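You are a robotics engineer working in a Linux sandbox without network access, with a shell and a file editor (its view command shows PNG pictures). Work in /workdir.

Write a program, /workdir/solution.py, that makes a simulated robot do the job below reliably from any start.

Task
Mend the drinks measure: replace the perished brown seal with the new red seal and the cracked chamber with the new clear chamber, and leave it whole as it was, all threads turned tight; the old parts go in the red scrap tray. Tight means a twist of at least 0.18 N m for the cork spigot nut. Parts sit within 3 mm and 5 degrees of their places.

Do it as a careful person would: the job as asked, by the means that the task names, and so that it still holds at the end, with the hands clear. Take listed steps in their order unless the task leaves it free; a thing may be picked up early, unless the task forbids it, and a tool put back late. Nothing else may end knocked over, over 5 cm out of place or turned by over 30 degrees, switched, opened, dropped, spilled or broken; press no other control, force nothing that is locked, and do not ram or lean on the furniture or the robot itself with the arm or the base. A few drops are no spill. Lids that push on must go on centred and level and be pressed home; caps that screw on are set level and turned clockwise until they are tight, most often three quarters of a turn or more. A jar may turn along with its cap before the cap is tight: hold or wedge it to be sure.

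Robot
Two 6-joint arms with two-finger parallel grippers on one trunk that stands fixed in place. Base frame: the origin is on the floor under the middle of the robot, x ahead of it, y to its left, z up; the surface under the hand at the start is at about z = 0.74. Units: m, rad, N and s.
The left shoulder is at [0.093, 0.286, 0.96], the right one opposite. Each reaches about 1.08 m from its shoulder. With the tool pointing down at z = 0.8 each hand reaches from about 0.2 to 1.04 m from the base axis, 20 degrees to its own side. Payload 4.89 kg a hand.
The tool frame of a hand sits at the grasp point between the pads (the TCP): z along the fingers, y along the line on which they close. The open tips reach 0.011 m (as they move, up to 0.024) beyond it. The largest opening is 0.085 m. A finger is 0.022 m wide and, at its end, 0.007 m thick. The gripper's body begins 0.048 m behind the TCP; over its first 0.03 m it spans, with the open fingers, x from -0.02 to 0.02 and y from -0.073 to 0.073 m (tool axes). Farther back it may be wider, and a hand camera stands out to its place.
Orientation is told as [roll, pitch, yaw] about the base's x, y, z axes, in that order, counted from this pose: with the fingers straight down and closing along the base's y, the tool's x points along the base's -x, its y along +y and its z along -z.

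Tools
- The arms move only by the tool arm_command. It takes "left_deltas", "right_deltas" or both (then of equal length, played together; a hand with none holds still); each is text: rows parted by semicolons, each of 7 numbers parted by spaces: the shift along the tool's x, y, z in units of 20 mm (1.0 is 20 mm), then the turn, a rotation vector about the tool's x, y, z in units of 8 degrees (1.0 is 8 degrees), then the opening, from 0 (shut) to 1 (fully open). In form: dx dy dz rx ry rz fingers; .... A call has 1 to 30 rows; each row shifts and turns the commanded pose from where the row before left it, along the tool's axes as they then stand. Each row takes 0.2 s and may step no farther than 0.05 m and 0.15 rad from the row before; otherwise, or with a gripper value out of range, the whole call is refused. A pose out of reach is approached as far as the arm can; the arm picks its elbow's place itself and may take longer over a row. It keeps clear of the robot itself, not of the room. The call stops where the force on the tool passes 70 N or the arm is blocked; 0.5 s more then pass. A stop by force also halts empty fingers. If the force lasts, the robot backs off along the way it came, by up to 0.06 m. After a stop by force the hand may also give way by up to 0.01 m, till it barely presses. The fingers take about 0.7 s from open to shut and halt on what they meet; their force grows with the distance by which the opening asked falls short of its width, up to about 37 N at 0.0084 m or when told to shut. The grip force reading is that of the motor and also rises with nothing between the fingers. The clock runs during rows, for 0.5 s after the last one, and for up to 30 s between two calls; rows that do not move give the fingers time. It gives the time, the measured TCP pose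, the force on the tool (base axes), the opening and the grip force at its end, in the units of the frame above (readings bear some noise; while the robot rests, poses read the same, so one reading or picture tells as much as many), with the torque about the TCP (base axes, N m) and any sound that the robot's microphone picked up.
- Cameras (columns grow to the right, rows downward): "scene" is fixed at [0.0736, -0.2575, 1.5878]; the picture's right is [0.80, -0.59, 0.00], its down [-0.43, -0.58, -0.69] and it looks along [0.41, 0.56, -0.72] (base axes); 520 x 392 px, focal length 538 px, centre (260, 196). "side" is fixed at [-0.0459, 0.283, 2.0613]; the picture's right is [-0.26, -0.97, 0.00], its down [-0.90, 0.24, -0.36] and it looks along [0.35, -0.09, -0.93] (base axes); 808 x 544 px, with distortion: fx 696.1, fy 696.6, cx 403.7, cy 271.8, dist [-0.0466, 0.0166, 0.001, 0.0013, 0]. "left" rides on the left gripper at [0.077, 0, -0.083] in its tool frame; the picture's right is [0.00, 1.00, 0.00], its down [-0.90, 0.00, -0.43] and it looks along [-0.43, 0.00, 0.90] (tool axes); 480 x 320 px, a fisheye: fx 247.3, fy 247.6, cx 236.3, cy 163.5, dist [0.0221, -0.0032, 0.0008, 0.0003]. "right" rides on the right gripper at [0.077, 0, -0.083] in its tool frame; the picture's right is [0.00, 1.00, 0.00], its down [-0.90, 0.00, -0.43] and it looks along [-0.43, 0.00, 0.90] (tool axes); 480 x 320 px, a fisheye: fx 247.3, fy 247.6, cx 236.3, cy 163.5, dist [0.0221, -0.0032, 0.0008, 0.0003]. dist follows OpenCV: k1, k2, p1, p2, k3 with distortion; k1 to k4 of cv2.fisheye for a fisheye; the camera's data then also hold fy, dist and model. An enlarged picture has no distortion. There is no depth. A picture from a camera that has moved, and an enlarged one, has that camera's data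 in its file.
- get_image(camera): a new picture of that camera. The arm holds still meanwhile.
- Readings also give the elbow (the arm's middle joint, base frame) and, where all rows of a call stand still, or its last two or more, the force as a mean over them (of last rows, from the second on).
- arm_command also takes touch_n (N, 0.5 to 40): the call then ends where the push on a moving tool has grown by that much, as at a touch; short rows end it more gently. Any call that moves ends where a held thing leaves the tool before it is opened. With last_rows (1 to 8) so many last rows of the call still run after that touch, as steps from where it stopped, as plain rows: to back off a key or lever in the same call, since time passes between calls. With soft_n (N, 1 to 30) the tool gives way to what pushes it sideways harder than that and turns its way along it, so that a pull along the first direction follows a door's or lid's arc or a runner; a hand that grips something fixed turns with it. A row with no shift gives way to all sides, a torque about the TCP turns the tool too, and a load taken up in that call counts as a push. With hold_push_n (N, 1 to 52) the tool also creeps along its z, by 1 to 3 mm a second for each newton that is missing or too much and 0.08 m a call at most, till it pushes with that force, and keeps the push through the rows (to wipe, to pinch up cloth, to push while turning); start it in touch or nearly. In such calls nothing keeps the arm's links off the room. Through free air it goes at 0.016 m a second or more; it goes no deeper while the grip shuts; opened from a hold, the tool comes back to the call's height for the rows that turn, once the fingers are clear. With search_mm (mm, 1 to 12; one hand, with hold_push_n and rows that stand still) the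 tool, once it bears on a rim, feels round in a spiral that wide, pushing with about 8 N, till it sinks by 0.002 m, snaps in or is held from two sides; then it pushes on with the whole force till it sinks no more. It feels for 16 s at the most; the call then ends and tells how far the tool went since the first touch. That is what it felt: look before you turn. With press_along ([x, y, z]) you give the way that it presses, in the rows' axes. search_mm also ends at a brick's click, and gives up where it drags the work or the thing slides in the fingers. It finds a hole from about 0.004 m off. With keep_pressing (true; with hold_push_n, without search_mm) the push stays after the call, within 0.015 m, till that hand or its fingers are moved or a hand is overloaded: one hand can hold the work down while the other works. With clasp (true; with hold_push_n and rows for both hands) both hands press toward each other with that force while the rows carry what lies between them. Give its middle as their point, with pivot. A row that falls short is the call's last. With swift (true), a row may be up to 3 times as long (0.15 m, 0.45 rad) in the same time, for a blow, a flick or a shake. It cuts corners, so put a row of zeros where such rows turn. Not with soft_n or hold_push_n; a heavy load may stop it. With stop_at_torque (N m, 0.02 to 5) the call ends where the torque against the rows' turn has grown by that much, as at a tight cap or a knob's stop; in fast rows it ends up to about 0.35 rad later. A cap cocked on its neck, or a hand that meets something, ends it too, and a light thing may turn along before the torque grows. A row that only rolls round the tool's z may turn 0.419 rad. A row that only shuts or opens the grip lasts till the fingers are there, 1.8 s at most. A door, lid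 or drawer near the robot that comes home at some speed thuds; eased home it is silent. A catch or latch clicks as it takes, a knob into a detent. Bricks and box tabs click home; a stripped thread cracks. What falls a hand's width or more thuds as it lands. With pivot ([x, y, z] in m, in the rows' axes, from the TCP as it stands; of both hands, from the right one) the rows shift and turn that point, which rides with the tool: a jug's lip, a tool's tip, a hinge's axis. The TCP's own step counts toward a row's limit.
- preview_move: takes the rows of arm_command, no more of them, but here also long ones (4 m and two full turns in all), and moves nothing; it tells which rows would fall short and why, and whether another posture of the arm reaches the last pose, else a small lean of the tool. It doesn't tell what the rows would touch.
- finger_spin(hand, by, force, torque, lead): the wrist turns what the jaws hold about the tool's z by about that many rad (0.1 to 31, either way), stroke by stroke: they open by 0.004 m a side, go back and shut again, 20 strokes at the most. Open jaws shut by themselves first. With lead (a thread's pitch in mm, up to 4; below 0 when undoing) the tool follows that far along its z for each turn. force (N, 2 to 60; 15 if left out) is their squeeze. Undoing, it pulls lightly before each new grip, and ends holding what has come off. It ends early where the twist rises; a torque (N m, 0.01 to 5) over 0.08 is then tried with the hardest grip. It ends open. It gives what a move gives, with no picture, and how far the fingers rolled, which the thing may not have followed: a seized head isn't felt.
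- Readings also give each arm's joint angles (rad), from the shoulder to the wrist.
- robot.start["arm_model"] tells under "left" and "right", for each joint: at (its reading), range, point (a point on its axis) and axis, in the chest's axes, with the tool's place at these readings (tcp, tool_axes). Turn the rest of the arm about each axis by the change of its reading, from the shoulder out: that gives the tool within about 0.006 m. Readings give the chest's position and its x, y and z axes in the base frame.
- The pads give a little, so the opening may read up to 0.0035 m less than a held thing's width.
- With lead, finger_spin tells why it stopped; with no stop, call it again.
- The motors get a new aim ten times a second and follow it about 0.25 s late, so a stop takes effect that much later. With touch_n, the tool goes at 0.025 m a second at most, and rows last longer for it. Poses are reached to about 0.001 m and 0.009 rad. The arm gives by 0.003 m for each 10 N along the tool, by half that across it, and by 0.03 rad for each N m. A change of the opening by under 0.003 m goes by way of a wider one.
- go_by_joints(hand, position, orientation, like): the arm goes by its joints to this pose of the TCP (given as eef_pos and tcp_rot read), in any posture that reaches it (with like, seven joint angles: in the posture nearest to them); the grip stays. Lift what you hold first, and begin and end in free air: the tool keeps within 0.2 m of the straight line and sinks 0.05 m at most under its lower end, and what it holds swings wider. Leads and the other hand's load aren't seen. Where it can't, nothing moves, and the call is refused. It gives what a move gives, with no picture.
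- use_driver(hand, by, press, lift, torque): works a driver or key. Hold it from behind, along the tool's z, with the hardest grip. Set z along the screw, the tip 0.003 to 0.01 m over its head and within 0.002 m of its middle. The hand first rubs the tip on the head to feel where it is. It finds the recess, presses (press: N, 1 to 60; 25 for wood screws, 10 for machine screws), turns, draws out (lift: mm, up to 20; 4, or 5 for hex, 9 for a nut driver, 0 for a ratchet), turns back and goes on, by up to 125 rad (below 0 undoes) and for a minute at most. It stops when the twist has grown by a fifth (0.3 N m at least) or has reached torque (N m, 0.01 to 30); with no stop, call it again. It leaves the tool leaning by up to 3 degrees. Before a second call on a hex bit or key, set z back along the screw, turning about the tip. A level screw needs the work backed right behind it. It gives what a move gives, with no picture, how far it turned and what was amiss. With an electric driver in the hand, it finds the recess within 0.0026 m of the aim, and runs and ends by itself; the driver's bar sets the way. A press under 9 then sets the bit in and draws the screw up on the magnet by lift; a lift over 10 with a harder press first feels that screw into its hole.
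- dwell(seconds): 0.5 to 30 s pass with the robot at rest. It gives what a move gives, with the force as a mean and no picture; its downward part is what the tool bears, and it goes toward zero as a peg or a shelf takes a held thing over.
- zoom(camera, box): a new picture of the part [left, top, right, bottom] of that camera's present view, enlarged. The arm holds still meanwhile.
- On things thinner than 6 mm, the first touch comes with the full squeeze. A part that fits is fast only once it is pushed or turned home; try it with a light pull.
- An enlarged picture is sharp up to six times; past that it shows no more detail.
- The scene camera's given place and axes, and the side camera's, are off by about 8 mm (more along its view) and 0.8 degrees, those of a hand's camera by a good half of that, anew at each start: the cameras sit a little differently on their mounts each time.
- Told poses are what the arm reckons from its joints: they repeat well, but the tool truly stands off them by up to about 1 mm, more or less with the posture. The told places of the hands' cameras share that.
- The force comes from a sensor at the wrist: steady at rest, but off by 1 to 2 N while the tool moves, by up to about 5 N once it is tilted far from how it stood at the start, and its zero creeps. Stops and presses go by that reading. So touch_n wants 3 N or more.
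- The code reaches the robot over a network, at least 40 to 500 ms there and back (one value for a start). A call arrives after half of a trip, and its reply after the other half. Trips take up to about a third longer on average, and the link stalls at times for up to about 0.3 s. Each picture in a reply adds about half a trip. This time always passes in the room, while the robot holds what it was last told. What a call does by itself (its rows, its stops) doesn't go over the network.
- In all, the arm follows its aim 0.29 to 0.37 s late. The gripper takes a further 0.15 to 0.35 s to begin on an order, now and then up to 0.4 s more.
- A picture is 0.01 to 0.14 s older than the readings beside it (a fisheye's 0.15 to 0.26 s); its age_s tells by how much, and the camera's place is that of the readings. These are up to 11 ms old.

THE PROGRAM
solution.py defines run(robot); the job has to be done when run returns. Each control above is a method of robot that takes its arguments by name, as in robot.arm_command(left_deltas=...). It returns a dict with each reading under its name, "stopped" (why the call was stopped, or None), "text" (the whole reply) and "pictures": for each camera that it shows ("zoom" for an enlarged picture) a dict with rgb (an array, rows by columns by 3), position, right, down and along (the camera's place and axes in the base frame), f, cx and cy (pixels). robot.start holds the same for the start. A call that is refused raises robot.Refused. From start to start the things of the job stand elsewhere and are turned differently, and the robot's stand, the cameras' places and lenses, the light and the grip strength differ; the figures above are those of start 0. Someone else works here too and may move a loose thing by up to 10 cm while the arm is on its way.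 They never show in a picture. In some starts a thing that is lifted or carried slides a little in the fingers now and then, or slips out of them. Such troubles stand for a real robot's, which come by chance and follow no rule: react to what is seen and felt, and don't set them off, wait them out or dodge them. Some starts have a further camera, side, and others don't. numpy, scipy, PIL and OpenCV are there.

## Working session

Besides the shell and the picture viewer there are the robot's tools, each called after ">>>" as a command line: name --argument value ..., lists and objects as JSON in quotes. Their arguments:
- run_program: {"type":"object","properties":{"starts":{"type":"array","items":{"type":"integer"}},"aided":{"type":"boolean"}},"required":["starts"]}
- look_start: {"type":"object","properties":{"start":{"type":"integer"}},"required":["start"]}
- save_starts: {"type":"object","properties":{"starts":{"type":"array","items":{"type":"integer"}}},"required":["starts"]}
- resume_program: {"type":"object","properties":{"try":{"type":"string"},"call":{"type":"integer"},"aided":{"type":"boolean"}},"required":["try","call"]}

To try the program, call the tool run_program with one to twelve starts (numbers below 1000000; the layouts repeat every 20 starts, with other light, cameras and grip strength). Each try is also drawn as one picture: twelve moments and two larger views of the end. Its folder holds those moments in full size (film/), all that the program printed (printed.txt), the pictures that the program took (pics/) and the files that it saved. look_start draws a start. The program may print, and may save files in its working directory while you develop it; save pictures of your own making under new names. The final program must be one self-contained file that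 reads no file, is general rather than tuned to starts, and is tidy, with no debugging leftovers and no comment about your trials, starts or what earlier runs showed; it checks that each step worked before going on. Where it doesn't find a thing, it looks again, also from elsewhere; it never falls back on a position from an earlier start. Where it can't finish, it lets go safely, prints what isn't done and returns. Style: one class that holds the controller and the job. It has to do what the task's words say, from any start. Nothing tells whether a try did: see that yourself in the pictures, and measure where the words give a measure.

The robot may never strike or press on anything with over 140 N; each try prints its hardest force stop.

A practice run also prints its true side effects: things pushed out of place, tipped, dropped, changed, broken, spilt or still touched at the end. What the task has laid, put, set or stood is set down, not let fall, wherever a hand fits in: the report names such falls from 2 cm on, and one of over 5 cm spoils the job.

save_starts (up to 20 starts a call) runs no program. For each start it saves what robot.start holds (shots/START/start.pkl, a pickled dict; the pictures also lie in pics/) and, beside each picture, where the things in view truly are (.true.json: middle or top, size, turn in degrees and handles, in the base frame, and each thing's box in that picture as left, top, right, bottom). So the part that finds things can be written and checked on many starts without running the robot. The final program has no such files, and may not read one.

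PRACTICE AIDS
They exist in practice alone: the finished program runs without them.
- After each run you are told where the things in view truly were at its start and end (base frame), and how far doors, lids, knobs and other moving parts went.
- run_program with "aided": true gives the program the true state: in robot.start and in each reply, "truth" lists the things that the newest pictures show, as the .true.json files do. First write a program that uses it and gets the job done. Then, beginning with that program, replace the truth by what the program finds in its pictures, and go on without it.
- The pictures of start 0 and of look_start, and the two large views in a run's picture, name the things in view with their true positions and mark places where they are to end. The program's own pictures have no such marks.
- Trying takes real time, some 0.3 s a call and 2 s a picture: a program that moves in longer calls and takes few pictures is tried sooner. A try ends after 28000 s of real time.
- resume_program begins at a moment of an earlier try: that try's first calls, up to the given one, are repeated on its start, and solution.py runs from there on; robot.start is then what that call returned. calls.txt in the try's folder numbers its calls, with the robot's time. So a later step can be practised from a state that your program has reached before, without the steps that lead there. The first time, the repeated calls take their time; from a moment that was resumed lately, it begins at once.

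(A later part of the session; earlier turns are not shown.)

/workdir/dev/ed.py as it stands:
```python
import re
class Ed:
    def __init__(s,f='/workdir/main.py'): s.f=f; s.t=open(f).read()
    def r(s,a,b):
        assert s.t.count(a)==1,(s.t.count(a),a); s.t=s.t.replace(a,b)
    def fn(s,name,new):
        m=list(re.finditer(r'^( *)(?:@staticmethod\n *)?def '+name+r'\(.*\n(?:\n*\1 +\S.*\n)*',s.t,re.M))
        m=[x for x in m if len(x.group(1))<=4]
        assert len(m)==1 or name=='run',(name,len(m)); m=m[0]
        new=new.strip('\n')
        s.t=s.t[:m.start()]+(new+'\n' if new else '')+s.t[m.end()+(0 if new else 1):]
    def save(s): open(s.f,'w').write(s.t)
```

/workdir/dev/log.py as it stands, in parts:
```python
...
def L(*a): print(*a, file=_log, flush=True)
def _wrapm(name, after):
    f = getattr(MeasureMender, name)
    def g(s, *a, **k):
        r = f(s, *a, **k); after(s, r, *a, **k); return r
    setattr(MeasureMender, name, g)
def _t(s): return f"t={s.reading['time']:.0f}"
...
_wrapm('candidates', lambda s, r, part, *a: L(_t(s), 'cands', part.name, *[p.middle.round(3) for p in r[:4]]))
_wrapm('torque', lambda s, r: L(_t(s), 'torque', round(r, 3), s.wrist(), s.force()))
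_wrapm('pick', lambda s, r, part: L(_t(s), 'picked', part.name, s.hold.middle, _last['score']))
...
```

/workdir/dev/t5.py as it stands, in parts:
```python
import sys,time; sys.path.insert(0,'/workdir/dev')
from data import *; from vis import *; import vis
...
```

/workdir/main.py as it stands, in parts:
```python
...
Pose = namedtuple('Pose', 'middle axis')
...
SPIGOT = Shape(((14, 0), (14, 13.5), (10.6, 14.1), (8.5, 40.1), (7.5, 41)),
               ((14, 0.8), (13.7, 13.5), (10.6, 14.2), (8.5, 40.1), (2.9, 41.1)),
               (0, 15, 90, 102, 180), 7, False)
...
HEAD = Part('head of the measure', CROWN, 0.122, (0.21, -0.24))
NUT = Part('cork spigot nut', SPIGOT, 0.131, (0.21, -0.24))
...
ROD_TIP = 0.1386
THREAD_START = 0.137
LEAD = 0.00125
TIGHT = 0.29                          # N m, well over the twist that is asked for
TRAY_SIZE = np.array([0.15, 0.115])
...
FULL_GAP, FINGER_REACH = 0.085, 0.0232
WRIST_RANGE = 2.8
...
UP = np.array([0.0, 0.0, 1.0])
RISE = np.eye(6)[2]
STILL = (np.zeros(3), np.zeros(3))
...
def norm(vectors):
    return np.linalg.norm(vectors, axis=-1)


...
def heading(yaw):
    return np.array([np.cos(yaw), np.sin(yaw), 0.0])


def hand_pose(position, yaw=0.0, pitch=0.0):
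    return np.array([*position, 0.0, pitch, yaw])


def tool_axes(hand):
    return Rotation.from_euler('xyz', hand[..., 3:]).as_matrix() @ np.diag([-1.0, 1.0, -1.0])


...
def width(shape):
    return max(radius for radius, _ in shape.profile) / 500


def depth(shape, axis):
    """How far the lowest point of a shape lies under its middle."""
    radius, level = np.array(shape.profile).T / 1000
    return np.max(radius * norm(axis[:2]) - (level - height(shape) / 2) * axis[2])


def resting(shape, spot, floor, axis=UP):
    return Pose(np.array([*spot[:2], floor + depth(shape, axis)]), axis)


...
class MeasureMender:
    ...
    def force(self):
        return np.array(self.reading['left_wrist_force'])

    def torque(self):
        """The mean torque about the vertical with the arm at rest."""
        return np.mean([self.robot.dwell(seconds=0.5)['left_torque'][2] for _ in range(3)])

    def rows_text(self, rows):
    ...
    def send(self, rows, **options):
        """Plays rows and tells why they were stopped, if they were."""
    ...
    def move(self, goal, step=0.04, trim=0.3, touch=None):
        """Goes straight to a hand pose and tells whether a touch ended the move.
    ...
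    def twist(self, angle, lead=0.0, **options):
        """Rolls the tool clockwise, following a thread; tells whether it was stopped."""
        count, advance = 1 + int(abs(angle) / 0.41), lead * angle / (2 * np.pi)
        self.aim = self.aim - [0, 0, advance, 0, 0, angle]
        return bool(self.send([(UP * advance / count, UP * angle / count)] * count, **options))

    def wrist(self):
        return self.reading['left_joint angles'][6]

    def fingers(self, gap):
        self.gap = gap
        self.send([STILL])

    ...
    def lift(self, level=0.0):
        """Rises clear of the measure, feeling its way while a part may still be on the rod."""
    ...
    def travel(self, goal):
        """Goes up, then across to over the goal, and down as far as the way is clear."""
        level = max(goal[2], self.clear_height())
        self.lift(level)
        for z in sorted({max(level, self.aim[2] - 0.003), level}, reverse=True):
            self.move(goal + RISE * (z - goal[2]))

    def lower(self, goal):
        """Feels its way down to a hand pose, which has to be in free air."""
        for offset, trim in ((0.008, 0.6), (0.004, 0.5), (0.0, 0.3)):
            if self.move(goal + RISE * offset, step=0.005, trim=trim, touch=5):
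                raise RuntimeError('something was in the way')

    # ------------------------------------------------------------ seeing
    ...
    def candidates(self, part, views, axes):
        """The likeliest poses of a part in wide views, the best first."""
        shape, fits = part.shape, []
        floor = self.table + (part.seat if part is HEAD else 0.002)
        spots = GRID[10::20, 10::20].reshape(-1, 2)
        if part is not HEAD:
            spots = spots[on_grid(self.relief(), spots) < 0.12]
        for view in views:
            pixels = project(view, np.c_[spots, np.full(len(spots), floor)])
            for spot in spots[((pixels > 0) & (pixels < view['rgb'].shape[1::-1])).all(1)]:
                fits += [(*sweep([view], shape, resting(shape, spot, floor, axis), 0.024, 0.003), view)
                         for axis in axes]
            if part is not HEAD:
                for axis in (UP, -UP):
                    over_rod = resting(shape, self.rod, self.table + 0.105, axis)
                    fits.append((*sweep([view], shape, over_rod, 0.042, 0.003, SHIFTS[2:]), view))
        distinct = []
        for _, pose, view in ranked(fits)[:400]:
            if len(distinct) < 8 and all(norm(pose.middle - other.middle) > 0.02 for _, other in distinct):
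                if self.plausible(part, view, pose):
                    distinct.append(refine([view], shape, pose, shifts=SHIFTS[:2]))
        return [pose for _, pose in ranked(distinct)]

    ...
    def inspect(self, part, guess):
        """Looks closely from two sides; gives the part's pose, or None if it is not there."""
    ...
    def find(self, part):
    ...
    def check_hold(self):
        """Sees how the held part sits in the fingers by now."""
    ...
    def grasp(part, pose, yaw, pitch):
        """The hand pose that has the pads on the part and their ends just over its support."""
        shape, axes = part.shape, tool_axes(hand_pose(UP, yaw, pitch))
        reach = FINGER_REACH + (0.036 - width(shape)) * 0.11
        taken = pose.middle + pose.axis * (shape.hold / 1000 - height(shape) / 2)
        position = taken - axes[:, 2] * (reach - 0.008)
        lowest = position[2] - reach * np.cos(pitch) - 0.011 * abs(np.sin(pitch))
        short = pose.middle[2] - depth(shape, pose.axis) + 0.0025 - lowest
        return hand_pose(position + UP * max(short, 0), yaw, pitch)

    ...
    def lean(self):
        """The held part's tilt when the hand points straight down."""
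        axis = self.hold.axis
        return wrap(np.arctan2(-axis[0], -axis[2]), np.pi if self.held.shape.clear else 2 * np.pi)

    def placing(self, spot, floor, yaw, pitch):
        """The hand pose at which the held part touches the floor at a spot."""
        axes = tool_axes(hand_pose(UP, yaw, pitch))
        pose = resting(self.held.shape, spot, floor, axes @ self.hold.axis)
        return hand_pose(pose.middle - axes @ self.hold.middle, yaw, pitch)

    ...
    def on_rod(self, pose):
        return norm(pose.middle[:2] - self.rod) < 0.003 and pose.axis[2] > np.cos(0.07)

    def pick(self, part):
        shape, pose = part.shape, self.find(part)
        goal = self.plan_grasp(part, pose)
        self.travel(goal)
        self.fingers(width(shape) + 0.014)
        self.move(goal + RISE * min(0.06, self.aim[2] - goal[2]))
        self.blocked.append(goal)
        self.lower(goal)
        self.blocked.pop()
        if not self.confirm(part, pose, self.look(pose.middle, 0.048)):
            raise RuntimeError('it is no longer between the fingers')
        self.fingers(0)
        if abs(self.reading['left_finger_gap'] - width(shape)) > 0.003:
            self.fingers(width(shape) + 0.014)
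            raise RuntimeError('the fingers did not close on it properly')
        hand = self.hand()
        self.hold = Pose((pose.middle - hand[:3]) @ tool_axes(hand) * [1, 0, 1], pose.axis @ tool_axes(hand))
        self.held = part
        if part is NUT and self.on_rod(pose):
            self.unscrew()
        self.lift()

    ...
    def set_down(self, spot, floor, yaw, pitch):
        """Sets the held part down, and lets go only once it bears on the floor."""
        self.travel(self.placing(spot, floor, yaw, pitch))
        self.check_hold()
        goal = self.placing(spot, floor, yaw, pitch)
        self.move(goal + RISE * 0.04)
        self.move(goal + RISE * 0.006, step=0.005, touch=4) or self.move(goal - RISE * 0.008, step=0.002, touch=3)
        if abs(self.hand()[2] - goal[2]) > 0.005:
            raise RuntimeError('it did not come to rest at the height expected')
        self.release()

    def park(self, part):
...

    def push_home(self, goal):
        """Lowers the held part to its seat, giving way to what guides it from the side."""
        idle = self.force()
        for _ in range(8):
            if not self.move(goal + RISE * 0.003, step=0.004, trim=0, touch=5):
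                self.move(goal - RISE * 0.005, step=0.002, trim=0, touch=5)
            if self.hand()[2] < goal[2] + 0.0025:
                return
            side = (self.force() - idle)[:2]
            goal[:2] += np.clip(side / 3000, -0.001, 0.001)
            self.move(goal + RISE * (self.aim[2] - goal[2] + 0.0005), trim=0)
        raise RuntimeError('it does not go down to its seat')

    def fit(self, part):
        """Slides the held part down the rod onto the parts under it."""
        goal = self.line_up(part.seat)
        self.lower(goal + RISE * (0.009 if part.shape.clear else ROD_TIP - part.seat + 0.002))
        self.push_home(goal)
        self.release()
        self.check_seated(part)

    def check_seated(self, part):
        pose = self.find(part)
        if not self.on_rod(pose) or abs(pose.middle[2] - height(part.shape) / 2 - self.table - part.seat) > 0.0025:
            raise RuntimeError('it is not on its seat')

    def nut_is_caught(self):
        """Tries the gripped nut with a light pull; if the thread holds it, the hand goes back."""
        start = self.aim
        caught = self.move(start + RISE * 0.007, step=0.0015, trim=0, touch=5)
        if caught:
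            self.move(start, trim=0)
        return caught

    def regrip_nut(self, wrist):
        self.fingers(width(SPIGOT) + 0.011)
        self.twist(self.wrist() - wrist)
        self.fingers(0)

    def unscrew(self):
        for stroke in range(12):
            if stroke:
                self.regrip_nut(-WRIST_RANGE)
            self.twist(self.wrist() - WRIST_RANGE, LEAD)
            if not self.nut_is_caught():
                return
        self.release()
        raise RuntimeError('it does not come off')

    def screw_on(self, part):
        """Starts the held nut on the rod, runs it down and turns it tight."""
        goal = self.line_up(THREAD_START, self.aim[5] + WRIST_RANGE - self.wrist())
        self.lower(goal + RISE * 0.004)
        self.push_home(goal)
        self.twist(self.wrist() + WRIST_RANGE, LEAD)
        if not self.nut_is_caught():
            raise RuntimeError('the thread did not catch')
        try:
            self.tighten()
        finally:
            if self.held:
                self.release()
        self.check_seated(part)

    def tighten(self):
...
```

```bash
cd /workdir; cut -c1-260 runs/014_start7/log.txt
```

```text
{'name': 'cork spigot nut', 'centre': [0.502, 0.26, 0.891], 'size': [0.028, 0.028, 0.041], 'yaw': -90.0, 'tilt': 0, 'foot_top_z': [0.871, 0.912]}
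t=12   move  [0.502  0.26   0.9056] err [ 0.5 -0.5  0.1  0.   0. ] [-0.1  0.2  0.5]
t=13   move  [0.502  0.26   0.9016] err [-0.3  0.3  0.6  0.   0. ] [-0.4 -0.4  0.3]
open t=14 hand 0.0 nut -90.0 tq 0.00 0.010 gap 0.0396 F [0.  0.  0.1] z 0.8980
grip t=19 hand 0.0 nut -90.0 tq 0.01 0.000 gap 0.028 F [-0.3  1.2  0.5] z 0.8981
grip t=26 hand -10.0 nut -90.0 tq 0.00 -0.005 gap 0.0276 F [-0.2 -0.5  0.4] z 0.8982
grip t=34 hand -20.1 nut -90.0 tq 0.02 0.020 gap 0.0276 F [-0.3 -0.5  0.7] z 0.8983
grip t=42 hand -30.0 nut -90.0 tq 0.00 0.005 gap 0.028 F [-0.2 -0.2  0.1] z 0.8983
grip t=49 hand -40.1 nut -90.0 tq -0.02 -0.020 gap 0.0276 F [0.3 0.  0. ] z 0.8973
grip t=56 hand -50.0 nut -90.0 tq 0.01 0.010 gap 0.0276 F [-0.3 -0.3  0.3] z 0.8974
grip t=64 hand -59.8 nut -90.0 tq 0.00 0.005 gap 0.028 F [-0.4 -0.5  0.4] z 0.8975
t=73 twist -0.15 False [0.502  0.2594 0.8976] [ 0.4 -0.1 -0.2] -0.27
undo t=73 hand -62.1 nut -82.0 tq -0.27 -0.220 gap 0.0276 F [ 0.4 -0.1 -0.2] z 0.8976
t=77 twist -0.15 False [0.5021 0.2595 0.8976] [0.6 0.3 0.3] -0.19
undo t=77 hand -53.0 nut -73.0 tq -0.19 -0.155 gap 0.0276 F [0.6 0.3 0.3] z 0.8976
t=82 twist -0.15 False [0.5022 0.2595 0.8976] [-0.2  0.5  0.9] -0.08
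undo t=82 hand -44.3 nut -64.0 tq -0.08 -0.045 gap 0.0276 F [-0.2  0.5  0.9] z 0.8976
t=86 twist -0.15 False [0.5023 0.2596 0.8977] [0.4 0.6 0.1] -0.03
undo t=86 hand -35.8 nut -55.0 tq -0.03 -0.010 gap 0.0276 F [0.4 0.6 0.1] z 0.8977
t=90 twist -0.15 False [0.5023 0.2597 0.8977] [0.5 0.4 0.1] -0.03
undo t=90 hand -27.1 nut -47.0 tq -0.03 -0.025 gap 0.0276 F [0.5 0.4 0.1] z 0.8977
t=95 twist -0.15 False [0.5024 0.2597 0.8977] [0.  0.1 0.2] -0.03
undo t=95 hand -18.2 nut -38.0 tq -0.03 -0.020 gap 0.0276 F [0.  0.1 0.2] z 0.8977
t=99 twist -0.15 False [0.5023 0.2597 0.8977] [-0.4  0.1 -0.1] -0.02
undo t=99 hand -10.0 nut -29.0 tq -0.02 -0.005 gap 0.0276 F [-0.4  0.1 -0.1] z 0.8977
t=103 twist -0.15 False [0.5023 0.2598 0.8977] [-0.1  0.6  0. ] -0.02
undo t=103 hand -1.4 nut -21.0 tq -0.02 -0.010 gap 0.0276 F [-0.1  0.6  0. ] z 0.8977
t=108 twist -0.15 False [0.5023 0.2599 0.8977] [-0.3  0.1  0.5] -0.01
undo t=108 hand 7.5 nut -12.0 tq -0.01 -0.010 gap 0.0276 F [-0.3  0.1  0.5] z 0.8977
t=112 twist -0.15 False [0.5023 0.26   0.8977] [ 0.   0.2 -0.3] -0.04
undo t=112 hand 15.9 nut -4.0 tq -0.04 -0.015 gap 0.0276 F [ 0.   0.2 -0.3] z 0.8977
t=116 twist 0.15 False [0.5023 0.2599 0.8977] [ 0.1 -0.3  0. ] 0.02
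do t=116 hand 7.6 nut -11.0 tq 0.02 -0.015 gap 0.0276 F [ 0.1 -0.3  0. ] z 0.8977
t=121 twist 0.15 False [0.5023 0.2598 0.8977] [-0.3 -0.5  0.2] 0.02
do t=121 hand -1.2 nut -19.0 tq 0.02 -0.035 gap 0.0272 F [-0.3 -0.5  0.2] z 0.8977
t=125 twist 0.15 False [0.5023 0.2597 0.8977] [-0.1 -0.1 -0.2] 0.01
do t=125 hand -9.8 nut -27.0 tq 0.01 -0.020 gap 0.0272 F [-0.1 -0.1 -0.2] z 0.8977
t=129 twist 0.15 False [0.5022 0.2596 0.8977] [-0.3  0.1 -0.1] -0.01
do t=129 hand -18.2 nut -35.0 tq -0.01 -0.025 gap 0.0272 F [-0.3  0.1 -0.1] z 0.8977
t=134 twist 0.15 False [0.5021 0.2596 0.8976] [-0.5 -0.3 -0.3] 0.02
do t=134 hand -27.2 nut -44.0 tq 0.02 -0.010 gap 0.0272 F [-0.5 -0.3 -0.3] z 0.8976
t=138 twist 0.15 False [0.5021 0.2595 0.8976] [-0.5 -0.6  0.3] 0.02
do t=138 hand -35.3 nut -52.0 tq 0.02 -0.010 gap 0.0272 F [-0.5 -0.6  0.3] z 0.8976
t=142 twist 0.15 False [0.5021 0.2595 0.8976] [-0.2 -0.4  0. ] 0.03
do t=142 hand -44.3 nut -61.0 tq 0.03 0.015 gap 0.0272 F [-0.2 -0.4  0. ] z 0.8976
t=146 twist 0.15 False [0.5021 0.2594 0.8976] [-0.2  0.2 -0.1] 0.1
do t=146 hand -52.4 nut -69.0 tq 0.10 0.070 gap 0.0272 F [-0.2  0.2 -0.1] z 0.8976
t=151 twist 0.15 False [0.502  0.2594 0.8975] [-0.4 -0.6  0.1] 0.2
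do t=151 hand -61.0 nut -78.0 tq 0.20 0.140 gap 0.0272 F [-0.4 -0.6  0.1] z 0.8975
t=155 twist 0.15 False [0.5019 0.2593 0.8975] [ 0.1 -0.4  0.1] 0.33
do t=155 hand -69.4 nut -86.0 tq 0.33 0.220 gap 0.0272 F [ 0.1 -0.4  0.1] z 0.8975
t=159 twist 0.15 False [0.5018 0.2593 0.8974] [-0.3  0.  -0.4] 0.52
do t=159 hand -77.6 nut -90.0 tq 0.52 0.440 gap 0.0272 F [-0.3  0.  -0.4] z 0.8974
t=164 twist 0.15 False [0.5019 0.2593 0.8974] [ 0.  -0.2 -0.4] 0.5
do t=164 hand -86.2 nut -90.0 tq 0.50 0.395 gap 0.028 F [ 0.  -0.2 -0.4] z 0.8974
t=168 twist 0.15 False [0.5018 0.2594 0.8973] [ 0.1  0.5 -0.2] 0.34
do t=168 hand -95.0 nut -90.0 tq 0.34 0.265 gap 0.028 F [ 0.1  0.5 -0.2] z 0.8973
t=172 twist 0.15 False [0.5018 0.2595 0.8974] [-0.2  0.3  0. ] 0.34
do t=172 hand -103.6 nut -90.0 tq 0.34 0.200 gap 0.0272 F [-0.2  0.3  0. ] z 0.8974
t=177 twist 0.15 False [0.5018 0.2596 0.8973] [0.3 0.  0. ] 0.56
do t=177 hand -112.0 nut -90.0 tq 0.56 0.470 gap 0.0276 F [0.3 0.  0. ] z 0.8973
t=181 twist 0.15 False [0.5018 0.2597 0.8973] [0.4 0.1 0.5] 0.39
do t=181 hand -120.8 nut -90.0 tq 0.39 0.330 gap 0.028 F [0.4 0.1 0.5] z 0.8973
t=185 twist 0.15 False [0.5018 0.2597 0.8973] [0.3 0.1 0. ] 0.24
do t=185 hand -129.7 nut -90.0 tq 0.24 0.150 gap 0.0276 F [0.3 0.1 0. ] z 0.8973
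t=190 twist 0.15 False [0.5017 0.2597 0.8974] [ 0.5 -0.2 -0.6] 0.58
do t=190 hand -137.7 nut -90.0 tq 0.58 0.390 gap 0.0272 F [ 0.5 -0.2 -0.6] z 0.8974
open t=194 hand -138.7 nut -90.0 tq -0.01 -0.015 gap 0.0392 F [ 0.2 -0.3 -0.5] z 0.8973
t=203 twist -2.0 False [0.5018 0.2597 0.8978] [0.5 0.1 0. ] 0.02
undone t=203 hand 33.0 nut 18.0 tq 0.02 0.015 gap 0.0272 F [0.5 0.1 0. ] z 0.8978
t=208 twist 3.5 True [0.5017 0.2596 0.8976] [-0.5  0.3 -0.4] -0.26
fast stop t=208 hand -65.2 nut -81.0 tq -0.26 -0.230 gap 0.0272 F [-0.5  0.3 -0.4] z 0.8976
open t=214 hand -64.5 nut -81.0 tq -0.01 0.000 gap 0.0392 F [0.1 0.1 0.4] z 0.8966
t=222 twist -2.0 False [0.502 0.26  0.897] [ 0.2  0.1 -0.3] -0.01
undone t=222 hand 111.2 nut 34.0 tq -0.01 -0.030 gap 0.0272 F [ 0.2  0.1 -0.3] z 0.8970
SPIN {'by': 4, 'force': 30, 'torque': 0.25, 'lead': 1.25} ['time: 241.5', 'fingers rolled: 1.885', 'strokes: 3', 'stopped: the twist at the wrist rose to the torque asked for']
after spin t=242 hand 49.4 nut -86.0 tq 0.00 -0.005 gap 0.0412 F [ 0.1 -0.3 -0.2] z 0.8966
SPIN {'by': 1, 'force': 60, 'torque': 0.25, 'lead': 1.25} ['time: 258.3', 'fingers rolled: 0.0', 'strokes: 2', 'stopped: the twist at the wrist rose to the torque asked for']
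after spin t=258 hand 48.2 nut -87.0 tq 0.01 0.000 gap 0.0412 F [ 0.   0.1 -0.2] z 0.8967
SPIN {'by': 1, 'force': 60, 'torque': 0.35} ['time: 275.2', 'fingers rolled: 0.017', 'strokes: 2', 'stopped: the twist at the wrist rose to the torque asked for']
after spin t=275 hand 43.2 nut -90.0 tq 0.00 0.000 gap 0.0412 F [ 0.   0.  -0.6] z 0.8968
```

```bash
cd /workdir; cut -c1-150 runs/013_start7/log.txt | sed -n 10,58p; for r in 0 13 18; do echo == $r; grep -E "nut" runs/013_start$r/log.txt | cut -c1-120; done; ls runs/013_start7/pics | wc -l;  ls runs/013_start7/pics | sed -n 40,100p | tr '\n' ' '
```

```text
t=67 head [0.503  0.2542 0.8895] 0.72
t=67 cal [ 0.0697 -0.0022 -0.0799 -0.3444 -0.3427  1.5434] [0.5016 0.2598]
t=82   move TOUCH [0.5016 0.2598 0.8742] err [ 0.3  0.1 19.8  2.  -3. ] [0.1 0.2 0.4]
t=84 table 0.7398 [ 0.0697 -0.0022 -0.0797 -0.3444 -0.3427  1.5434]
t=89 tray Tray(middle=array([0.5225, 0.45  ]), yaw=np.float64(0.13962634015954636))
t=89 cands new seal [0.519 0.075 0.749] [0.589 0.421 0.749] [0.485 0.425 0.749] [0.533 0.433 0.749]
t=97 confirm new seal [0.5187 0.0749 0.7488] -> [-0.6  0.2  0. ] 0.85
t=97 cands new chamber [0.37  0.293 0.766] [ 0.558 -0.079  0.766] [ 0.35  -0.011  0.766] [ 0.523 -0.024  0.766]
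t=102 confirm new chamber [0.3699 0.293  0.7658] -> [-0.4 -0.2  0. ] 0.72
t=105 confirm cork spigot nut [0.5016 0.2598 0.8913] -> [ 0.1 -0.2  0. ] 0.7
t=105 choose [0.5017 0.2596 0.8974 0.     0.     0.    ] 576
t=113   move  [0.5017 0.2596 0.9054] err [0.2 0.2 0.5 0.  2. ] [-0.1  0.2  0.2]
t=114   move  [0.5017 0.2596 0.9014] err [0.2 0.2 0.3 0.  2. ] [-0.2  0.   0.4]
t=116 confirm cork spigot nut [0.5017 0.2596 0.8913] -> [0.  0.2 0. ] 0.68
t=121 twist -2.74 False [0.5023 0.2598 0.898 ] [ 5.1 -0.7  0. ] -0.03
t=122   move TOUCH [0.5015 0.2594 0.905 ] err [ 0.8  0.4 -7.   1.  -0.6] [ 0.3  0.3 -0.2]
t=134 twist -5.6 False [0.5007 0.2603 0.8995] [1.4 4.2 1.2] -0.02
t=136   move TOUCH [0.5015 0.2594 0.9061] err [-0.8  0.9 -6.6  0.  -0.6] [1.7 0.7 0. ]
t=149 twist -5.6 False [0.5015 0.2599 0.9008] [0.1 4.4 0.5] -0.03
t=150   move TOUCH [0.5015 0.2594 0.9072] err [-0.   0.5 -6.4  0.  -1.6] [-1.7  2.4 -0.2]
t=163 twist -5.6 False [0.5011 0.2601 0.9014] [-2.2  7.8  0.9] -0.02
t=164   move TOUCH [0.5015 0.2594 0.9083] err [-0.4  0.7 -6.9 -4.  -2.6] [-1.4  4.3  0.2]
t=177 twist -5.61 False [0.5014 0.2603 0.9028] [ 1.1  4.6 -0.1] -0.03
t=178   move TOUCH [0.5015 0.2594 0.9094] err [-0.1  0.9 -6.6  0.   4.4] [ 1.4  5.5 -0.6]
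t=191 twist -5.6 False [0.5012 0.2601 0.9039] [-2.1  7.4  0.6] -0.04
t=192   move TOUCH [0.5015 0.2594 0.9105] err [-0.2  0.8 -6.6  2.  -5.6] [-2.3  3.3  0.2]
t=205 twist -5.61 False [0.5013 0.2597 0.9048] [ 0.2  4.9 -0.3] -0.01
t=207   move  [0.5015 0.2594 0.9116] err [ 0.5 -0.8  0.4  0.   4.4] [ 0.   0.  -0.5]
t=209   move  [0.5015 0.2594 0.9202] err [-0.2 -1.4  0.4  0.   4.4] [ 0.   0.2 -0.2]
t=209 picked cork spigot nut [-0.0005 -0.      0.0063] 0.68
t=209 hold cork spigot nut [-0.0005  0.0001  0.0073] -0.1 0.69 0.028
t=209 choose [ 0.4021  0.2151  0.7676  0.      0.002  -0.4   ] 88
t=215 hold cork spigot nut [-0.001   0.      0.0077] -0.1 0.73 0.0276
t=223   move TOUCH [0.4016 0.2154 0.76  ] err [ 0.3 -0.9  6.6  2.  -7. ] [0.2 0.3 0.2]
t=229 confirm cork spigot nut [0.4029 0.2141 0.7589] -> [-1.   1.1  0. ] 0.78
t=232 confirm chrome top [0.5016 0.2598 0.8633] -> [ 0.4 -0.1  0. ] 0.75
t=232 choose [0.502  0.2597 0.8844 0.     0.     0.    ] 576
t=240   move  [0.502  0.2597 0.8924] err [ 0.  -0.3  0.2  0.   0. ] [ 0.  -0.1  0.3]
t=242   move  [0.502  0.2597 0.8884] err [-0.6  0.5  0.6  0.   0. ] [ 0.2 -0.3 -0.4]
t=243 confirm chrome top [0.502  0.2597 0.8633] -> [0.  0.1 0. ] 0.75
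t=249   move  [0.502  0.2596 0.9226] err [-0.3  0.1  0.2  2.   0. ] [ 0.4  0.1 -0.7]
t=249 picked chrome top [0.0002 0.     0.0217] 0.75
t=249 hold chrome top [ 0.     -0.0001  0.022 ] 0.0 0.78 0.0461
t=249 choose [ 0.44    0.1476  0.7693  0.     -0.      0.    ] 88
t=252 hold chrome top [-0.0001 -0.0001  0.0221] 0.0 0.79 0.0461
t=259   move TOUCH [0.4399 0.1476 0.7614] err [-0.3  0.5  7.7  2.   2. ] [ 0.1 -0.3 -0.3]
t=264 confirm chrome top [0.4396 0.148  0.747 ] -> [-0.7  0.5  0. ] 0.74
t=270 tray Tray(middle=array([0.5225, 0.45  ]), yaw=np.float64(0.13962634015954636))
t=275 confirm cracked chamber [0.5016 0.2598 0.8378] -> [0.2 0.2 0. ] 0.55
== 0
t=96 confirm cork spigot nut [0.4521 0.1597 0.8903] -> [-0.1  0.   0. ] 0.65
t=107 confirm cork spigot nut [0.452  0.1597 0.8903] -> [ 0.4 -0.3  0. ] 0.65
t=194 picked cork spigot nut [-0.0004  0.      0.0064] 0.65
t=194 hold cork spigot nut [0.0004 0.0003 0.006 ] 0.1 0.64 0.0275
t=200 hold cork spigot nut [0.0002 0.0003 0.0061] 0.1 0.64 0.0275
t=212 confirm cork spigot nut [0.3572 0.227  0.7595] -> [-0.3  0.1  0. ] 0.72
t=453 confirm cork spigot nut [0.3569 0.2271 0.7595] -> [-0.1  0.   0. ] 0.72
t=464 confirm cork spigot nut [0.3568 0.2271 0.7595] -> [-0.1 -0.2  0. ] 0.65
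t=469 picked cork spigot nut [-0.0004 -0.      0.0061] 0.65
t=474 hold cork spigot nut [-0.0005  0.0003  0.006 ] -0.2 0.65 0.0282
t=609 confirm cork spigot nut [0.4513 0.1599 0.8888] -> [ 1.7 -0.2  0. ] 0.65
== 13
t=94 confirm cork spigot nut [0.4518 0.1601 0.8906] -> [ 0.  -0.2  0. ] 0.64
t=104 confirm cork spigot nut [0.4518 0.1599 0.8906] -> [0. 0. 0.] 0.62
t=191 picked cork spigot nut [-0.0003 -0.      0.0062] 0.62
t=191 hold cork spigot nut [-0.0006 -0.      0.0068] 0.0 0.65 0.0273
t=196 hold cork spigot nut [-0.0013 -0.      0.0075] 0.0 0.6 0.0273
t=207 confirm cork spigot nut [0.3504 0.1117 0.7582] -> [-1.1 -0.3  0. ] 0.7
t=476 confirm cork spigot nut [0.3493 0.1114 0.7582] -> [-0.2  0.3  0. ] 0.69
t=487 confirm cork spigot nut [0.3491 0.1117 0.7582] -> [ 1.  -0.1  0. ] 0.58
t=491 picked cork spigot nut [0.0005 0.     0.006 ] 0.58
t=496 hold cork spigot nut [0.0002 0.     0.0051] 0.2 0.66 0.0273
t=720 confirm cork spigot nut [0.4524 0.1595 0.8893] -> [0.2 0.4 0. ] 0.63
== 18
t=96 confirm cork spigot nut [0.502  0.1596 0.8907] -> [-0.3 -0.3  0. ] 0.66
t=106 confirm cork spigot nut [0.5017 0.1593 0.8907] -> [0.2 0.2 0. ] 0.63
t=192 picked cork spigot nut [-0.0004 -0.      0.0059] 0.63
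t=192 hold cork spigot nut [-0.0006  0.0001  0.0073] 0.4 0.63 0.0272
t=197 hold cork spigot nut [-0.0003 -0.      0.007 ] 0.4 0.65 0.0272
t=209 confirm cork spigot nut [0.4025 0.1594 0.7589] -> [-0.7  0.1  0. ] 0.74
t=441 confirm cork spigot nut [0.4018 0.1595 0.7589] -> [ 0.  -0.4  0. ] 0.74
t=452 confirm cork spigot nut [0.4018 0.1591 0.7589] -> [0.7 0.2 0. ] 0.59
t=456 picked cork spigot nut [0.0002 0.     0.0059] 0.59
t=461 hold cork spigot nut [-0.0008 -0.0001  0.0058] 0.2 0.59 0.0272
t=724 confirm cork spigot nut [0.5011 0.1605 0.8885] -> [ 2.  -0.9  0. ] 0.65
160
045_zoom.png 048_zoom.json 048_zoom.png 051_zoom.json 051_zoom.png 062_zoom.json 062_zoom.png 066_zoom.json 066_zoom.png 069_zoom.json 069_zoom.png 071_zoom.json 071_zoom.png 080_zoom.json 080_zoom.png 131_zoom.json 131_zoom.png 134_zoom.json 134_zoom.png 142_zoom.json 142_zoom.png 144_zoom.json 144_zoom.png 152_zoom.json 152_zoom.png 155_zoom.json 155_zoom.png 157_zoom.json 157_zoom.png 165_zoom.json 165_zoom.png 168_zoom.json 168_zoom.png 172_zoom.json 172_zoom.png 179_zoom.json 179_zoom.png 184_zoom.json 184_zoom.png 193_zoom.json 193_zoom.png 196_zoom.json 196_zoom.png 199_zoom.json 199_zoom.png 203_zoom.json 203_zoom.png 210_zoom.json 210_zoom.png 215_zoom.json 215_zoom.png 224_zoom.json 224_zoom.png 227_zoom.json 227_zoom.png 229_zoom.json 229_zoom.png 237_zoom.json 237_zoom.png 241_zoom.json 241_zoom.png 
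```

```bash
cd /workdir; grep -n -A22 "confirm new seal" runs/013_start13/log.txt | cut -c1-150 | sed -n 24,62p; for r in 0 13 18; do echo == $r; grep -E "TOUCH|hold " runs/013_start$r/log.txt | awk -F'[= ]' '$2>340' | cut -c1-130; done
```

```text
--
83:t=333 confirm new seal [0.3862 0.1888 0.7481] -> [-0.3 -0.2  0. ] 0.77
84-t=333 choose [0.3859 0.1886 0.7659 0.     0.     0.    ] 576
85-t=342   move  [0.3859 0.1886 0.7739] err [-0.1 -0.1 -0.  -2.  -1. ] [-0.5 -0.1 -0.3]
86-t=344   move  [0.3859 0.1886 0.7699] err [ 0.2 -0.4  0.1 -2.  -1. ] [ 0.2  0.  -0.3]
87-t=345   move TOUCH [0.3859 0.1886 0.7659] err [ 0.2  0.5  1.3 -2.  -1. ] [ 0.  -1.2  0.2]
88:t=349 confirm new seal [0.3859 0.1886 0.7481] -> None 0.11
89-t=354 inspect new seal [0.3859 0.1886 0.7481] -> None 0.04
90-t=359 cands new seal [0.384 0.24  0.753] [0.418 0.312 0.753] [0.31  0.29  0.753] [0.402 0.379 0.753]
91-t=372 inspect new seal [0.3836 0.2401 0.7533] -> (array([0.3853, 0.2424, 0.7457]), array([0., 0., 1.])) 0.77
92-t=372 choose [ 0.3853  0.2424  0.7635  0.      0.     -0.8   ] 576
93-t=382   move  [0.3853 0.2424 0.7715] err [-0.3  0.4 -0.3  3.   4. ] [ 0.1 -0.1 -0.5]
94-t=383   move  [0.3853 0.2424 0.7675] err [-0.2  0.6  0.8 -3.   0. ] [ 0.1  0.5 -0.1]
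95:t=384 confirm new seal [0.3853 0.2424 0.7457] -> [0.1 0.1 0. ] 0.73
96-t=388 picked new seal [ 0.0002 -0.      0.0173] 0.73
97-t=391 hold new seal [-0.     -0.0001  0.0174] -0.1 0.72 0.0437
98-t=393   move  [0.4518 0.1602 0.9121] err [-0.2 -0.3 -0.5  4.  -6. ] [-0.4  0.2 -0.6]
99-t=394   move  [0.4518 0.1602 0.9081] err [-0.2 -0.2  0.5 -5.  -2. ] [-0.1  0.2 -0.7]
100-t=400   move  [0.4518 0.1602 0.8325] err [ 0.4  0.1  0.1 -2.   7. ] [-0.5  0.2 -0.8]
101-t=402   move TOUCH [0.4518 0.1602 0.8245] err [ 0.7  0.1  4.9 -2.   3. ] [-0.3  0.3 -0.2]
102:t=406 confirm new seal [0.4524 0.1602 0.812 ] -> [-1.  0.  0.] 0.61
103-t=409 confirm new chamber [ 0.4025 -0.0173  0.7651] -> [-0.1 -0.1  0. ] 0.6
104-t=409 choose [ 0.4024 -0.0174  0.7824  0.      0.      0.    ] 576
105-t=418   move  [ 0.4024 -0.0174  0.7904] err [ 0.2  0.1 -0.   2.  -2. ] [-0.7  0.2 -0.3]
106-t=419   move  [ 0.4024 -0.0174  0.7864] err [ 0.2  0.1 -0.   2.  -2. ] [-0.3 -0.3 -0.8]
107-t=420 confirm new chamber [ 0.4024 -0.0174  0.7651] -> [-0.9  0.1  0. ] 0.58
108-t=424 picked new chamber [-0.0008 -0.      0.0176] 0.58
109-t=427 hold new chamber [-0.0015 -0.0001  0.0201] -0.4 0.57 0.0441
110-t=431   move  [0.4505 0.1602 0.8742] err [ 1.1  0.1  0.2 -2.  -4. ] [-0.4 -0.1 -1.1]
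111-t=432   move  [0.4505 0.1602 0.8702] err [-0.3 -0.5 -0.1  4.   3. ] [-0.2 -0.1 -1. ]
112-t=435   move  [0.4505 0.1602 0.8602] err [ 0.  -0.1  0.1  3.   4. ] [ 0.   0.1 -0.7]
113-t=437   move TOUCH [0.4505 0.1602 0.8522] err [0.3 0.  4.8 3.  4. ] [-0.3  0.  -0.4]
114-t=441 confirm new chamber [0.4521 0.1602 0.8369] -> [-0.4 -0.2  0. ] 0.54
115-t=444 confirm chrome top [0.2984 0.172  0.7463] -> [0.1 0.1 0. ] 0.72
116-t=444 choose [0.2985 0.172  0.7674 0.     0.     0.    ] 576
117-t=452   move  [0.2985 0.172  0.7754] err [ 0.2 -0.5  0.3 -3.  -2. ] [-0.1  0.2 -0.4]
118-t=453   move  [0.2985 0.172  0.7714] err [ 0.1 -0.3  0.2 -3.  -2. ] [-0.6 -0.2  0.3]
119-t=455 confirm chrome top [0.2985 0.1721 0.7463] -> [ 0.6 -0.1  0. ] 0.7
120-t=459 picked chrome top [-0.0003 -0.      0.0205] 0.7
== 0
t=365 hold new seal [-0.0005  0.0001  0.0207] 0.0 0.76 0.0442
t=376   move TOUCH [0.4516 0.1596 0.8275] err [ 0.3 -0.3  4.7  0.   0. ] [0.3 0.1 0.6]
t=401 hold new chamber [-0.0003  0.0001  0.0195] 0.0 0.59 0.0442
t=412   move TOUCH [0.4518 0.1596 0.8513] err [-0.1  0.4  5.1  0.   0. ] [ 0.  -0.1  0.5]
t=437 hold chrome top [-0.0001  0.0001  0.0213] 0.1 0.69 0.0461
t=446   move TOUCH [0.4519 0.1596 0.8786] err [-0.2 -0.1  4.6  3.  -3. ] [ 0.3 -0.2  0.7]
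t=474 hold cork spigot nut [-0.0005  0.0003  0.006 ] -0.2 0.65 0.0282
t=482   move TOUCH [0.4526 0.1597 0.8973] err [-0.2 -0.5  5.5  0.  -3.2] [-0.1  0.1  0.8]
t=487   move TOUCH [0.4524 0.1592 0.9084] err [-0.   0.3 -6.7 -2.   3. ] [-0.3  0.3 -0.3]
== 13
t=345   move TOUCH [0.3859 0.1886 0.7659] err [ 0.2  0.5  1.3 -2.  -1. ] [ 0.  -1.2  0.2]
t=391 hold new seal [-0.     -0.0001  0.0174] -0.1 0.72 0.0437
t=402   move TOUCH [0.4518 0.1602 0.8245] err [ 0.7  0.1  4.9 -2.   3. ] [-0.3  0.3 -0.2]
t=427 hold new chamber [-0.0015 -0.0001  0.0201] -0.4 0.57 0.0441
t=437   move TOUCH [0.4505 0.1602 0.8522] err [0.3 0.  4.8 3.  4. ] [-0.3  0.  -0.4]
t=461 hold chrome top [-0.001  -0.      0.0205] 0.2 0.69 0.0458
t=470   move TOUCH [0.4508 0.1601 0.8782] err [ 0.4 -0.4  4.4 -2.   3. ] [ 0.2 -0.5 -0.1]
t=496 hold cork spigot nut [0.0002 0.     0.0051] 0.2 0.66 0.0273
t=504   move TOUCH [0.4517 0.1602 0.8968] err [-0.4  0.4  4.9  2.  -6. ] [ 0.9  0.6 -1.8]
t=509   move TOUCH [0.4512 0.1605 0.9082] err [-0.3 -0.5 -7.8 -2.   9. ] [-0.8  0.6 -1.4]
== 18
t=354 hold new seal [-0.0012 -0.0001  0.0209] 0.1 0.75 0.044
t=365   move TOUCH [0.5008 0.1597 0.8281] err [0.2 0.2 4.4 3.  4. ] [-0.1 -0.7  1.1]
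t=392 hold new chamber [-0.0001 -0.0001  0.0203] 0.1 0.51 0.044
t=402   move TOUCH [0.5019 0.1597 0.8525] err [ 0.4 -0.   4.9  2.   7. ] [ 0.4 -0.6  0.6]
t=426 hold chrome top [-0.0006  0.      0.0217] -0.1 0.66 0.0461
t=434   move TOUCH [0.5014 0.1596 0.8795] err [0.3 0.2 4.1 0.  4. ] [ 0.3 -0.4  0.2]
t=461 hold cork spigot nut [-0.0008 -0.0001  0.0058] 0.2 0.59 0.0272
t=468   move TOUCH [0.5026 0.159  0.8976] err [-0.2  0.5  4.5  0.  -1. ] [-0.1  0.   1.1]
t=473   move TOUCH [0.5024 0.1595 0.9077] err [-0.   0.1 -6.9 -3.   3. ] [-0.2 -0.1  0.2]
```

View /workdir/runs/013_start13/film.png

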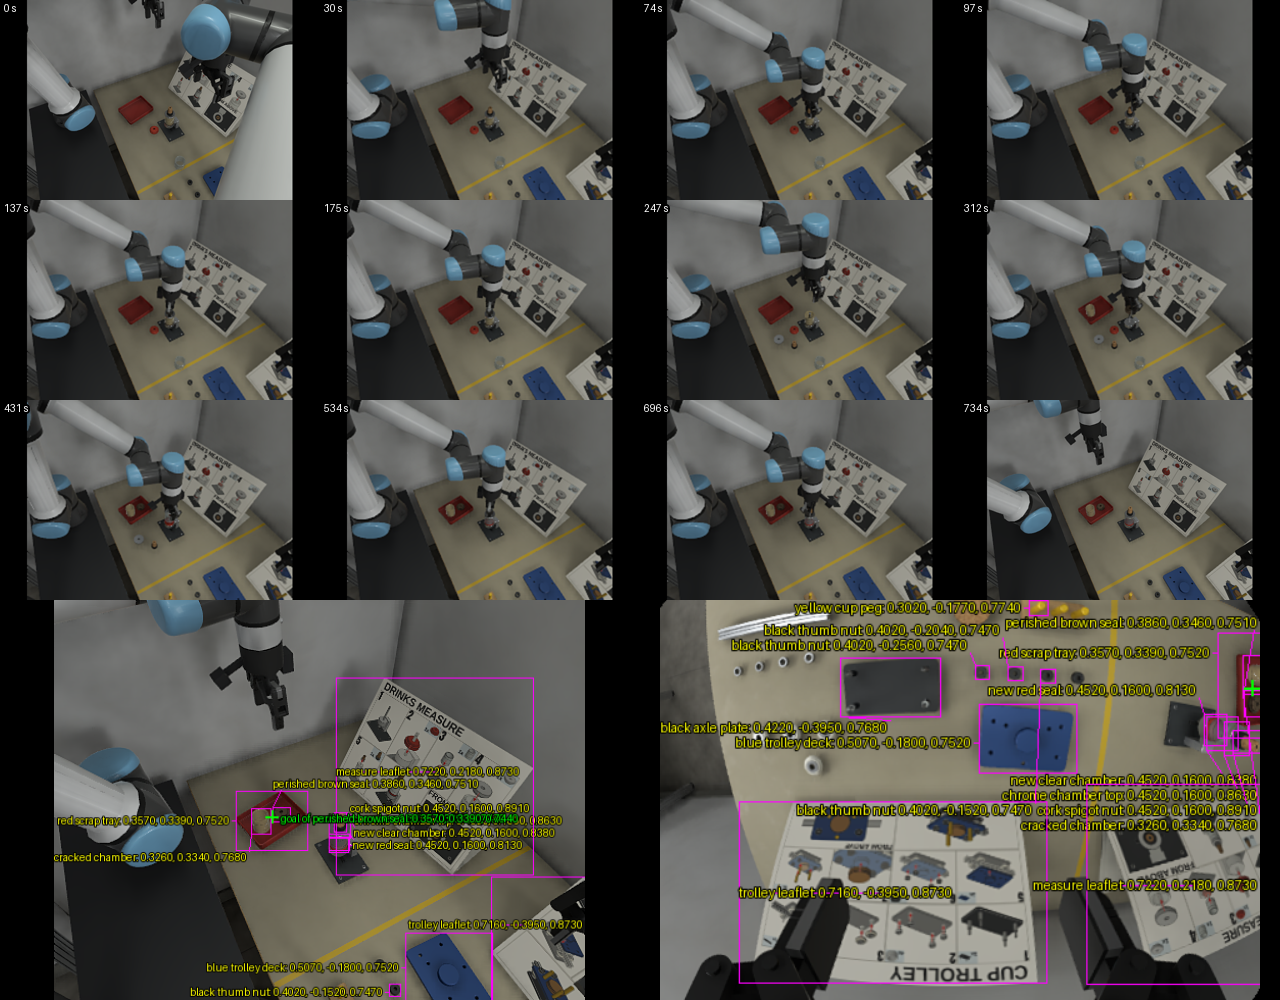

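```bash
cd /workdir; cp main.py dev/main_013.py; cat > /tmp/e1.py <<'EOF'
import sys; sys.path.insert(0,'/workdir/dev')
from ed import Ed
e=Ed()
e.r("TIGHT = 0.29                          # N m, well over the twist that is asked for",
    "TIGHT, VERY_TIGHT = 0.23, 0.34        # N m, both over the twist that is asked for")
e.r('''def depth(shape, axis):''','''def finger_reach(shape):
    """How far the fingers end beyond the TCP when they grip a shape."""
    return FINGER_REACH + (0.036 - width(shape)) * 0.11


def depth(shape, axis):''')
e.r('''        shape, axes = part.shape, tool_axes(hand_pose(UP, yaw, pitch))
        reach = FINGER_REACH + (0.036 - width(shape)) * 0.11
''','''        shape, reach, axes = part.shape, finger_reach(part.shape), tool_axes(hand_pose(UP, yaw, pitch))
''')
e.fn('torque','''
    def torque(self):
        return self.reading['left_torque'][2]
''')
e.fn('lower','''
    def lower(self, goal):
        """Feels its way down to a hand pose, and tells whether it got there without a touch."""
        return not any(self.move(goal + RISE * offset, step=0.005, trim=trim, touch=5)
                       for offset, trim in ((0.008, 0.6), (0.004, 0.5), (0.0, 0.3)))
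''')
e.r('''        self.blocked.append(goal)
        self.lower(goal)
        self.blocked.pop()
''','''        if not self.lower(goal):
            self.blocked.append(goal)
            raise RuntimeError('something was in the way')
''')
e.r("floor = self.table + (part.seat if part is HEAD else 0.002)","floor = self.table + (part.seat if part is HEAD else 0)")
e.fn('release','''
    def release(self, floor=None):
        """Lets go of the part, which stands on a floor if one is given, and rises clear."""
        part, hand = self.held, self.hand()
        pose = Pose(hand[:3] + tool_axes(hand) @ self.hold.middle, tool_axes(hand) @ self.hold.axis)
        self.places[part] = resting(part.shape, pose.middle, floor, pose.axis) if floor else pose
        self.held = None
        self.fingers(width(part.shape) + 0.012)
        self.lift()
''')
e.r('''            raise RuntimeError('it did not come to rest at the height expected')
        self.release()
''','''            raise RuntimeError('it did not come to rest at the height expected')
        self.release(floor)
''')
e.fn('line_up','''
    def line_up(self, level, yaw):
        """Brings the held part over the rod, and gives the hand pose that has its foot at a level."""
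        part, floor = self.held, self.table + level
        most_lean = 0.035 if part is NUT else 0.1
        if abs(self.lean()) < most_lean:
            self.travel(self.placing(self.rod, floor, yaw, 0.0))
            self.check_hold()
        goal = self.placing(self.rod, floor, yaw, -self.lean())
        if abs(self.lean()) > most_lean or goal[2] - finger_reach(part.shape) < self.table + part.seat + 0.001:
            raise RuntimeError('it needs a fresh grip')
        return goal
''')
e.fn('push_home','''
    def push_home(self, goal):
        """Pushes the held part down, feeling round where it is held up; tells whether it got to its seat."""
        for attempt in range(3):
            if attempt:
                self.send([STILL] * 2, hold_push_n=8, search_mm=4)
                self.aim = self.hand()
                goal[:2] = self.aim[:2]
            if self.aim[2] < goal[2] + 0.003 or not self.move(goal + RISE * 0.003, step=0.004, trim=0, touch=5):
                self.move(goal - RISE * 0.005, step=0.002, trim=0, touch=5)
            if self.hand()[2] < goal[2] + 0.0025:
                return True
        return False

    def slide_on(self, level, yaw=0.0):
        """Lowers the held part over the rod until its foot bears at a level."""
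        entry = level + 0.009 if self.held.shape.clear else ROD_TIP + 0.002
        for _ in range(3):
            goal = self.line_up(level, yaw)
            if self.lower(goal + RISE * (entry - level)) and self.push_home(goal):
                return
        raise RuntimeError('it does not go down to its seat')
''')
e.fn('fit','''
    def fit(self, part):
        self.slide_on(part.seat)
        self.release(self.table + part.seat)
        self.check_seated(part)
''')
e.fn('check_seated','''
    def check_seated(self, part):
        seated = resting(part.shape, self.rod, self.table + part.seat)
        pose = self.places[part] = self.inspect(part, seated) or self.find(part)
        if not self.on_rod(pose) or norm(pose.middle - seated.middle) > 0.003:
            raise RuntimeError('it is not on its seat')
        self.places[part] = seated
''')
e.fn('regrip_nut','''
    def regrip_nut(self, level, wrist):
        """Takes the nut afresh with the wrist wound back; gives the torque read with open fingers."""
        self.fingers(width(SPIGOT) + 0.011)
        self.move(hand_pose([*self.rod, level], self.aim[5]), trim=0.5)
        self.twist(self.wrist() - wrist)
        idle = self.torque()
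        self.fingers(0)
        return idle
''')
e.r("self.regrip_nut(-WRIST_RANGE)","self.regrip_nut(self.aim[2], -WRIST_RANGE)")
e.fn('screw_on','''
    def screw_on(self, part):
        """Starts the held nut on the rod, runs it down and turns it tight."""
        self.slide_on(THREAD_START, self.aim[5] + WRIST_RANGE - self.wrist())
        self.twist(self.wrist() + WRIST_RANGE, LEAD, pivot=self.hold.middle.tolist())
        self.aim = self.hand()
        if not self.nut_is_caught():
            raise RuntimeError('the thread did not catch')
        try:
            self.run_down()
        finally:
            if self.held:
                self.release(self.table + part.seat)
        self.check_seated(part)
''')
e.fn('tighten','''
    def run_down(self):
        """Turns the nut in long strokes until it resists, then draws it up."""
        level = self.grasp(NUT, resting(SPIGOT, self.rod, self.table + NUT.seat + LEAD), 0.0, 0.0)[2]
        for _ in range(14):
            self.regrip_nut(level, WRIST_RANGE)
            if self.twist(2 * WRIST_RANGE, LEAD, stop_at_torque=0.14) and self.draw_up(level):
                return
        raise RuntimeError('it does not get tight')

    def draw_up(self, level):
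        """Turns the nut in short steps for as long as it resists; tells whether it got tight."""
        idle, twists = self.regrip_nut(level, max(self.wrist(), 0.0)), []
        while self.wrist() > -WRIST_RANGE and (len(twists) < 5 or max(twists[-5:]) > 0.1):
            self.twist(0.13)
            twists.append(self.torque() - idle)
            if twists[-1] > VERY_TIGHT or sum(twist > TIGHT for twist in twists) > 3:
                return True
        return False
''')
e.save()
EOF
python3 /tmp/e1.py; python3 -c "import main"; python3 - <<'EOF'
import re
t=open('/workdir/dev/log.py').read()
t=t.replace("_wrapm('torque', lambda s, r: L(_t(s), 'torque', round(r, 3), s.wrist(), s.force()))","_wrapm('torque', lambda s, r: L(_t(s), 'torque', round(r, 3), s.wrist(), s.force(), s.hand()[:3]))\n_wrapm('send', lambda s, r, rows, **k: 'search_mm' in k and L(_t(s), 'SEARCH', r, s.hand()[:3], s.force(), [l for l in s.reading['text'].split('\\n') if not l.startswith(('left_', 'right_', 'chest', 'truth'))][1:]))")
open('/workdir/dev/log.py','w').write(t)
EOF
cat > dev/exp_search.py <<'EOF'

class Dev(MeasureMender):
    """offsets the first line-up of each part"""
    done = ()
    def line_up(self, level, yaw):
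        goal = super().line_up(level, yaw)
        if self.held not in self.done:
            self.done += (self.held,)
            a = np.random.default_rng(int(self.reading['time'] * 10)).uniform(0, 6.28)
            off = 0.003 * heading(a)
            L('OFFSET', self.held.name, off)
            goal[:3] += off
        return goal
EOF
cat main.py dev/log.py dev/exp_search.py > solution.py
```

```text
(no output)
```

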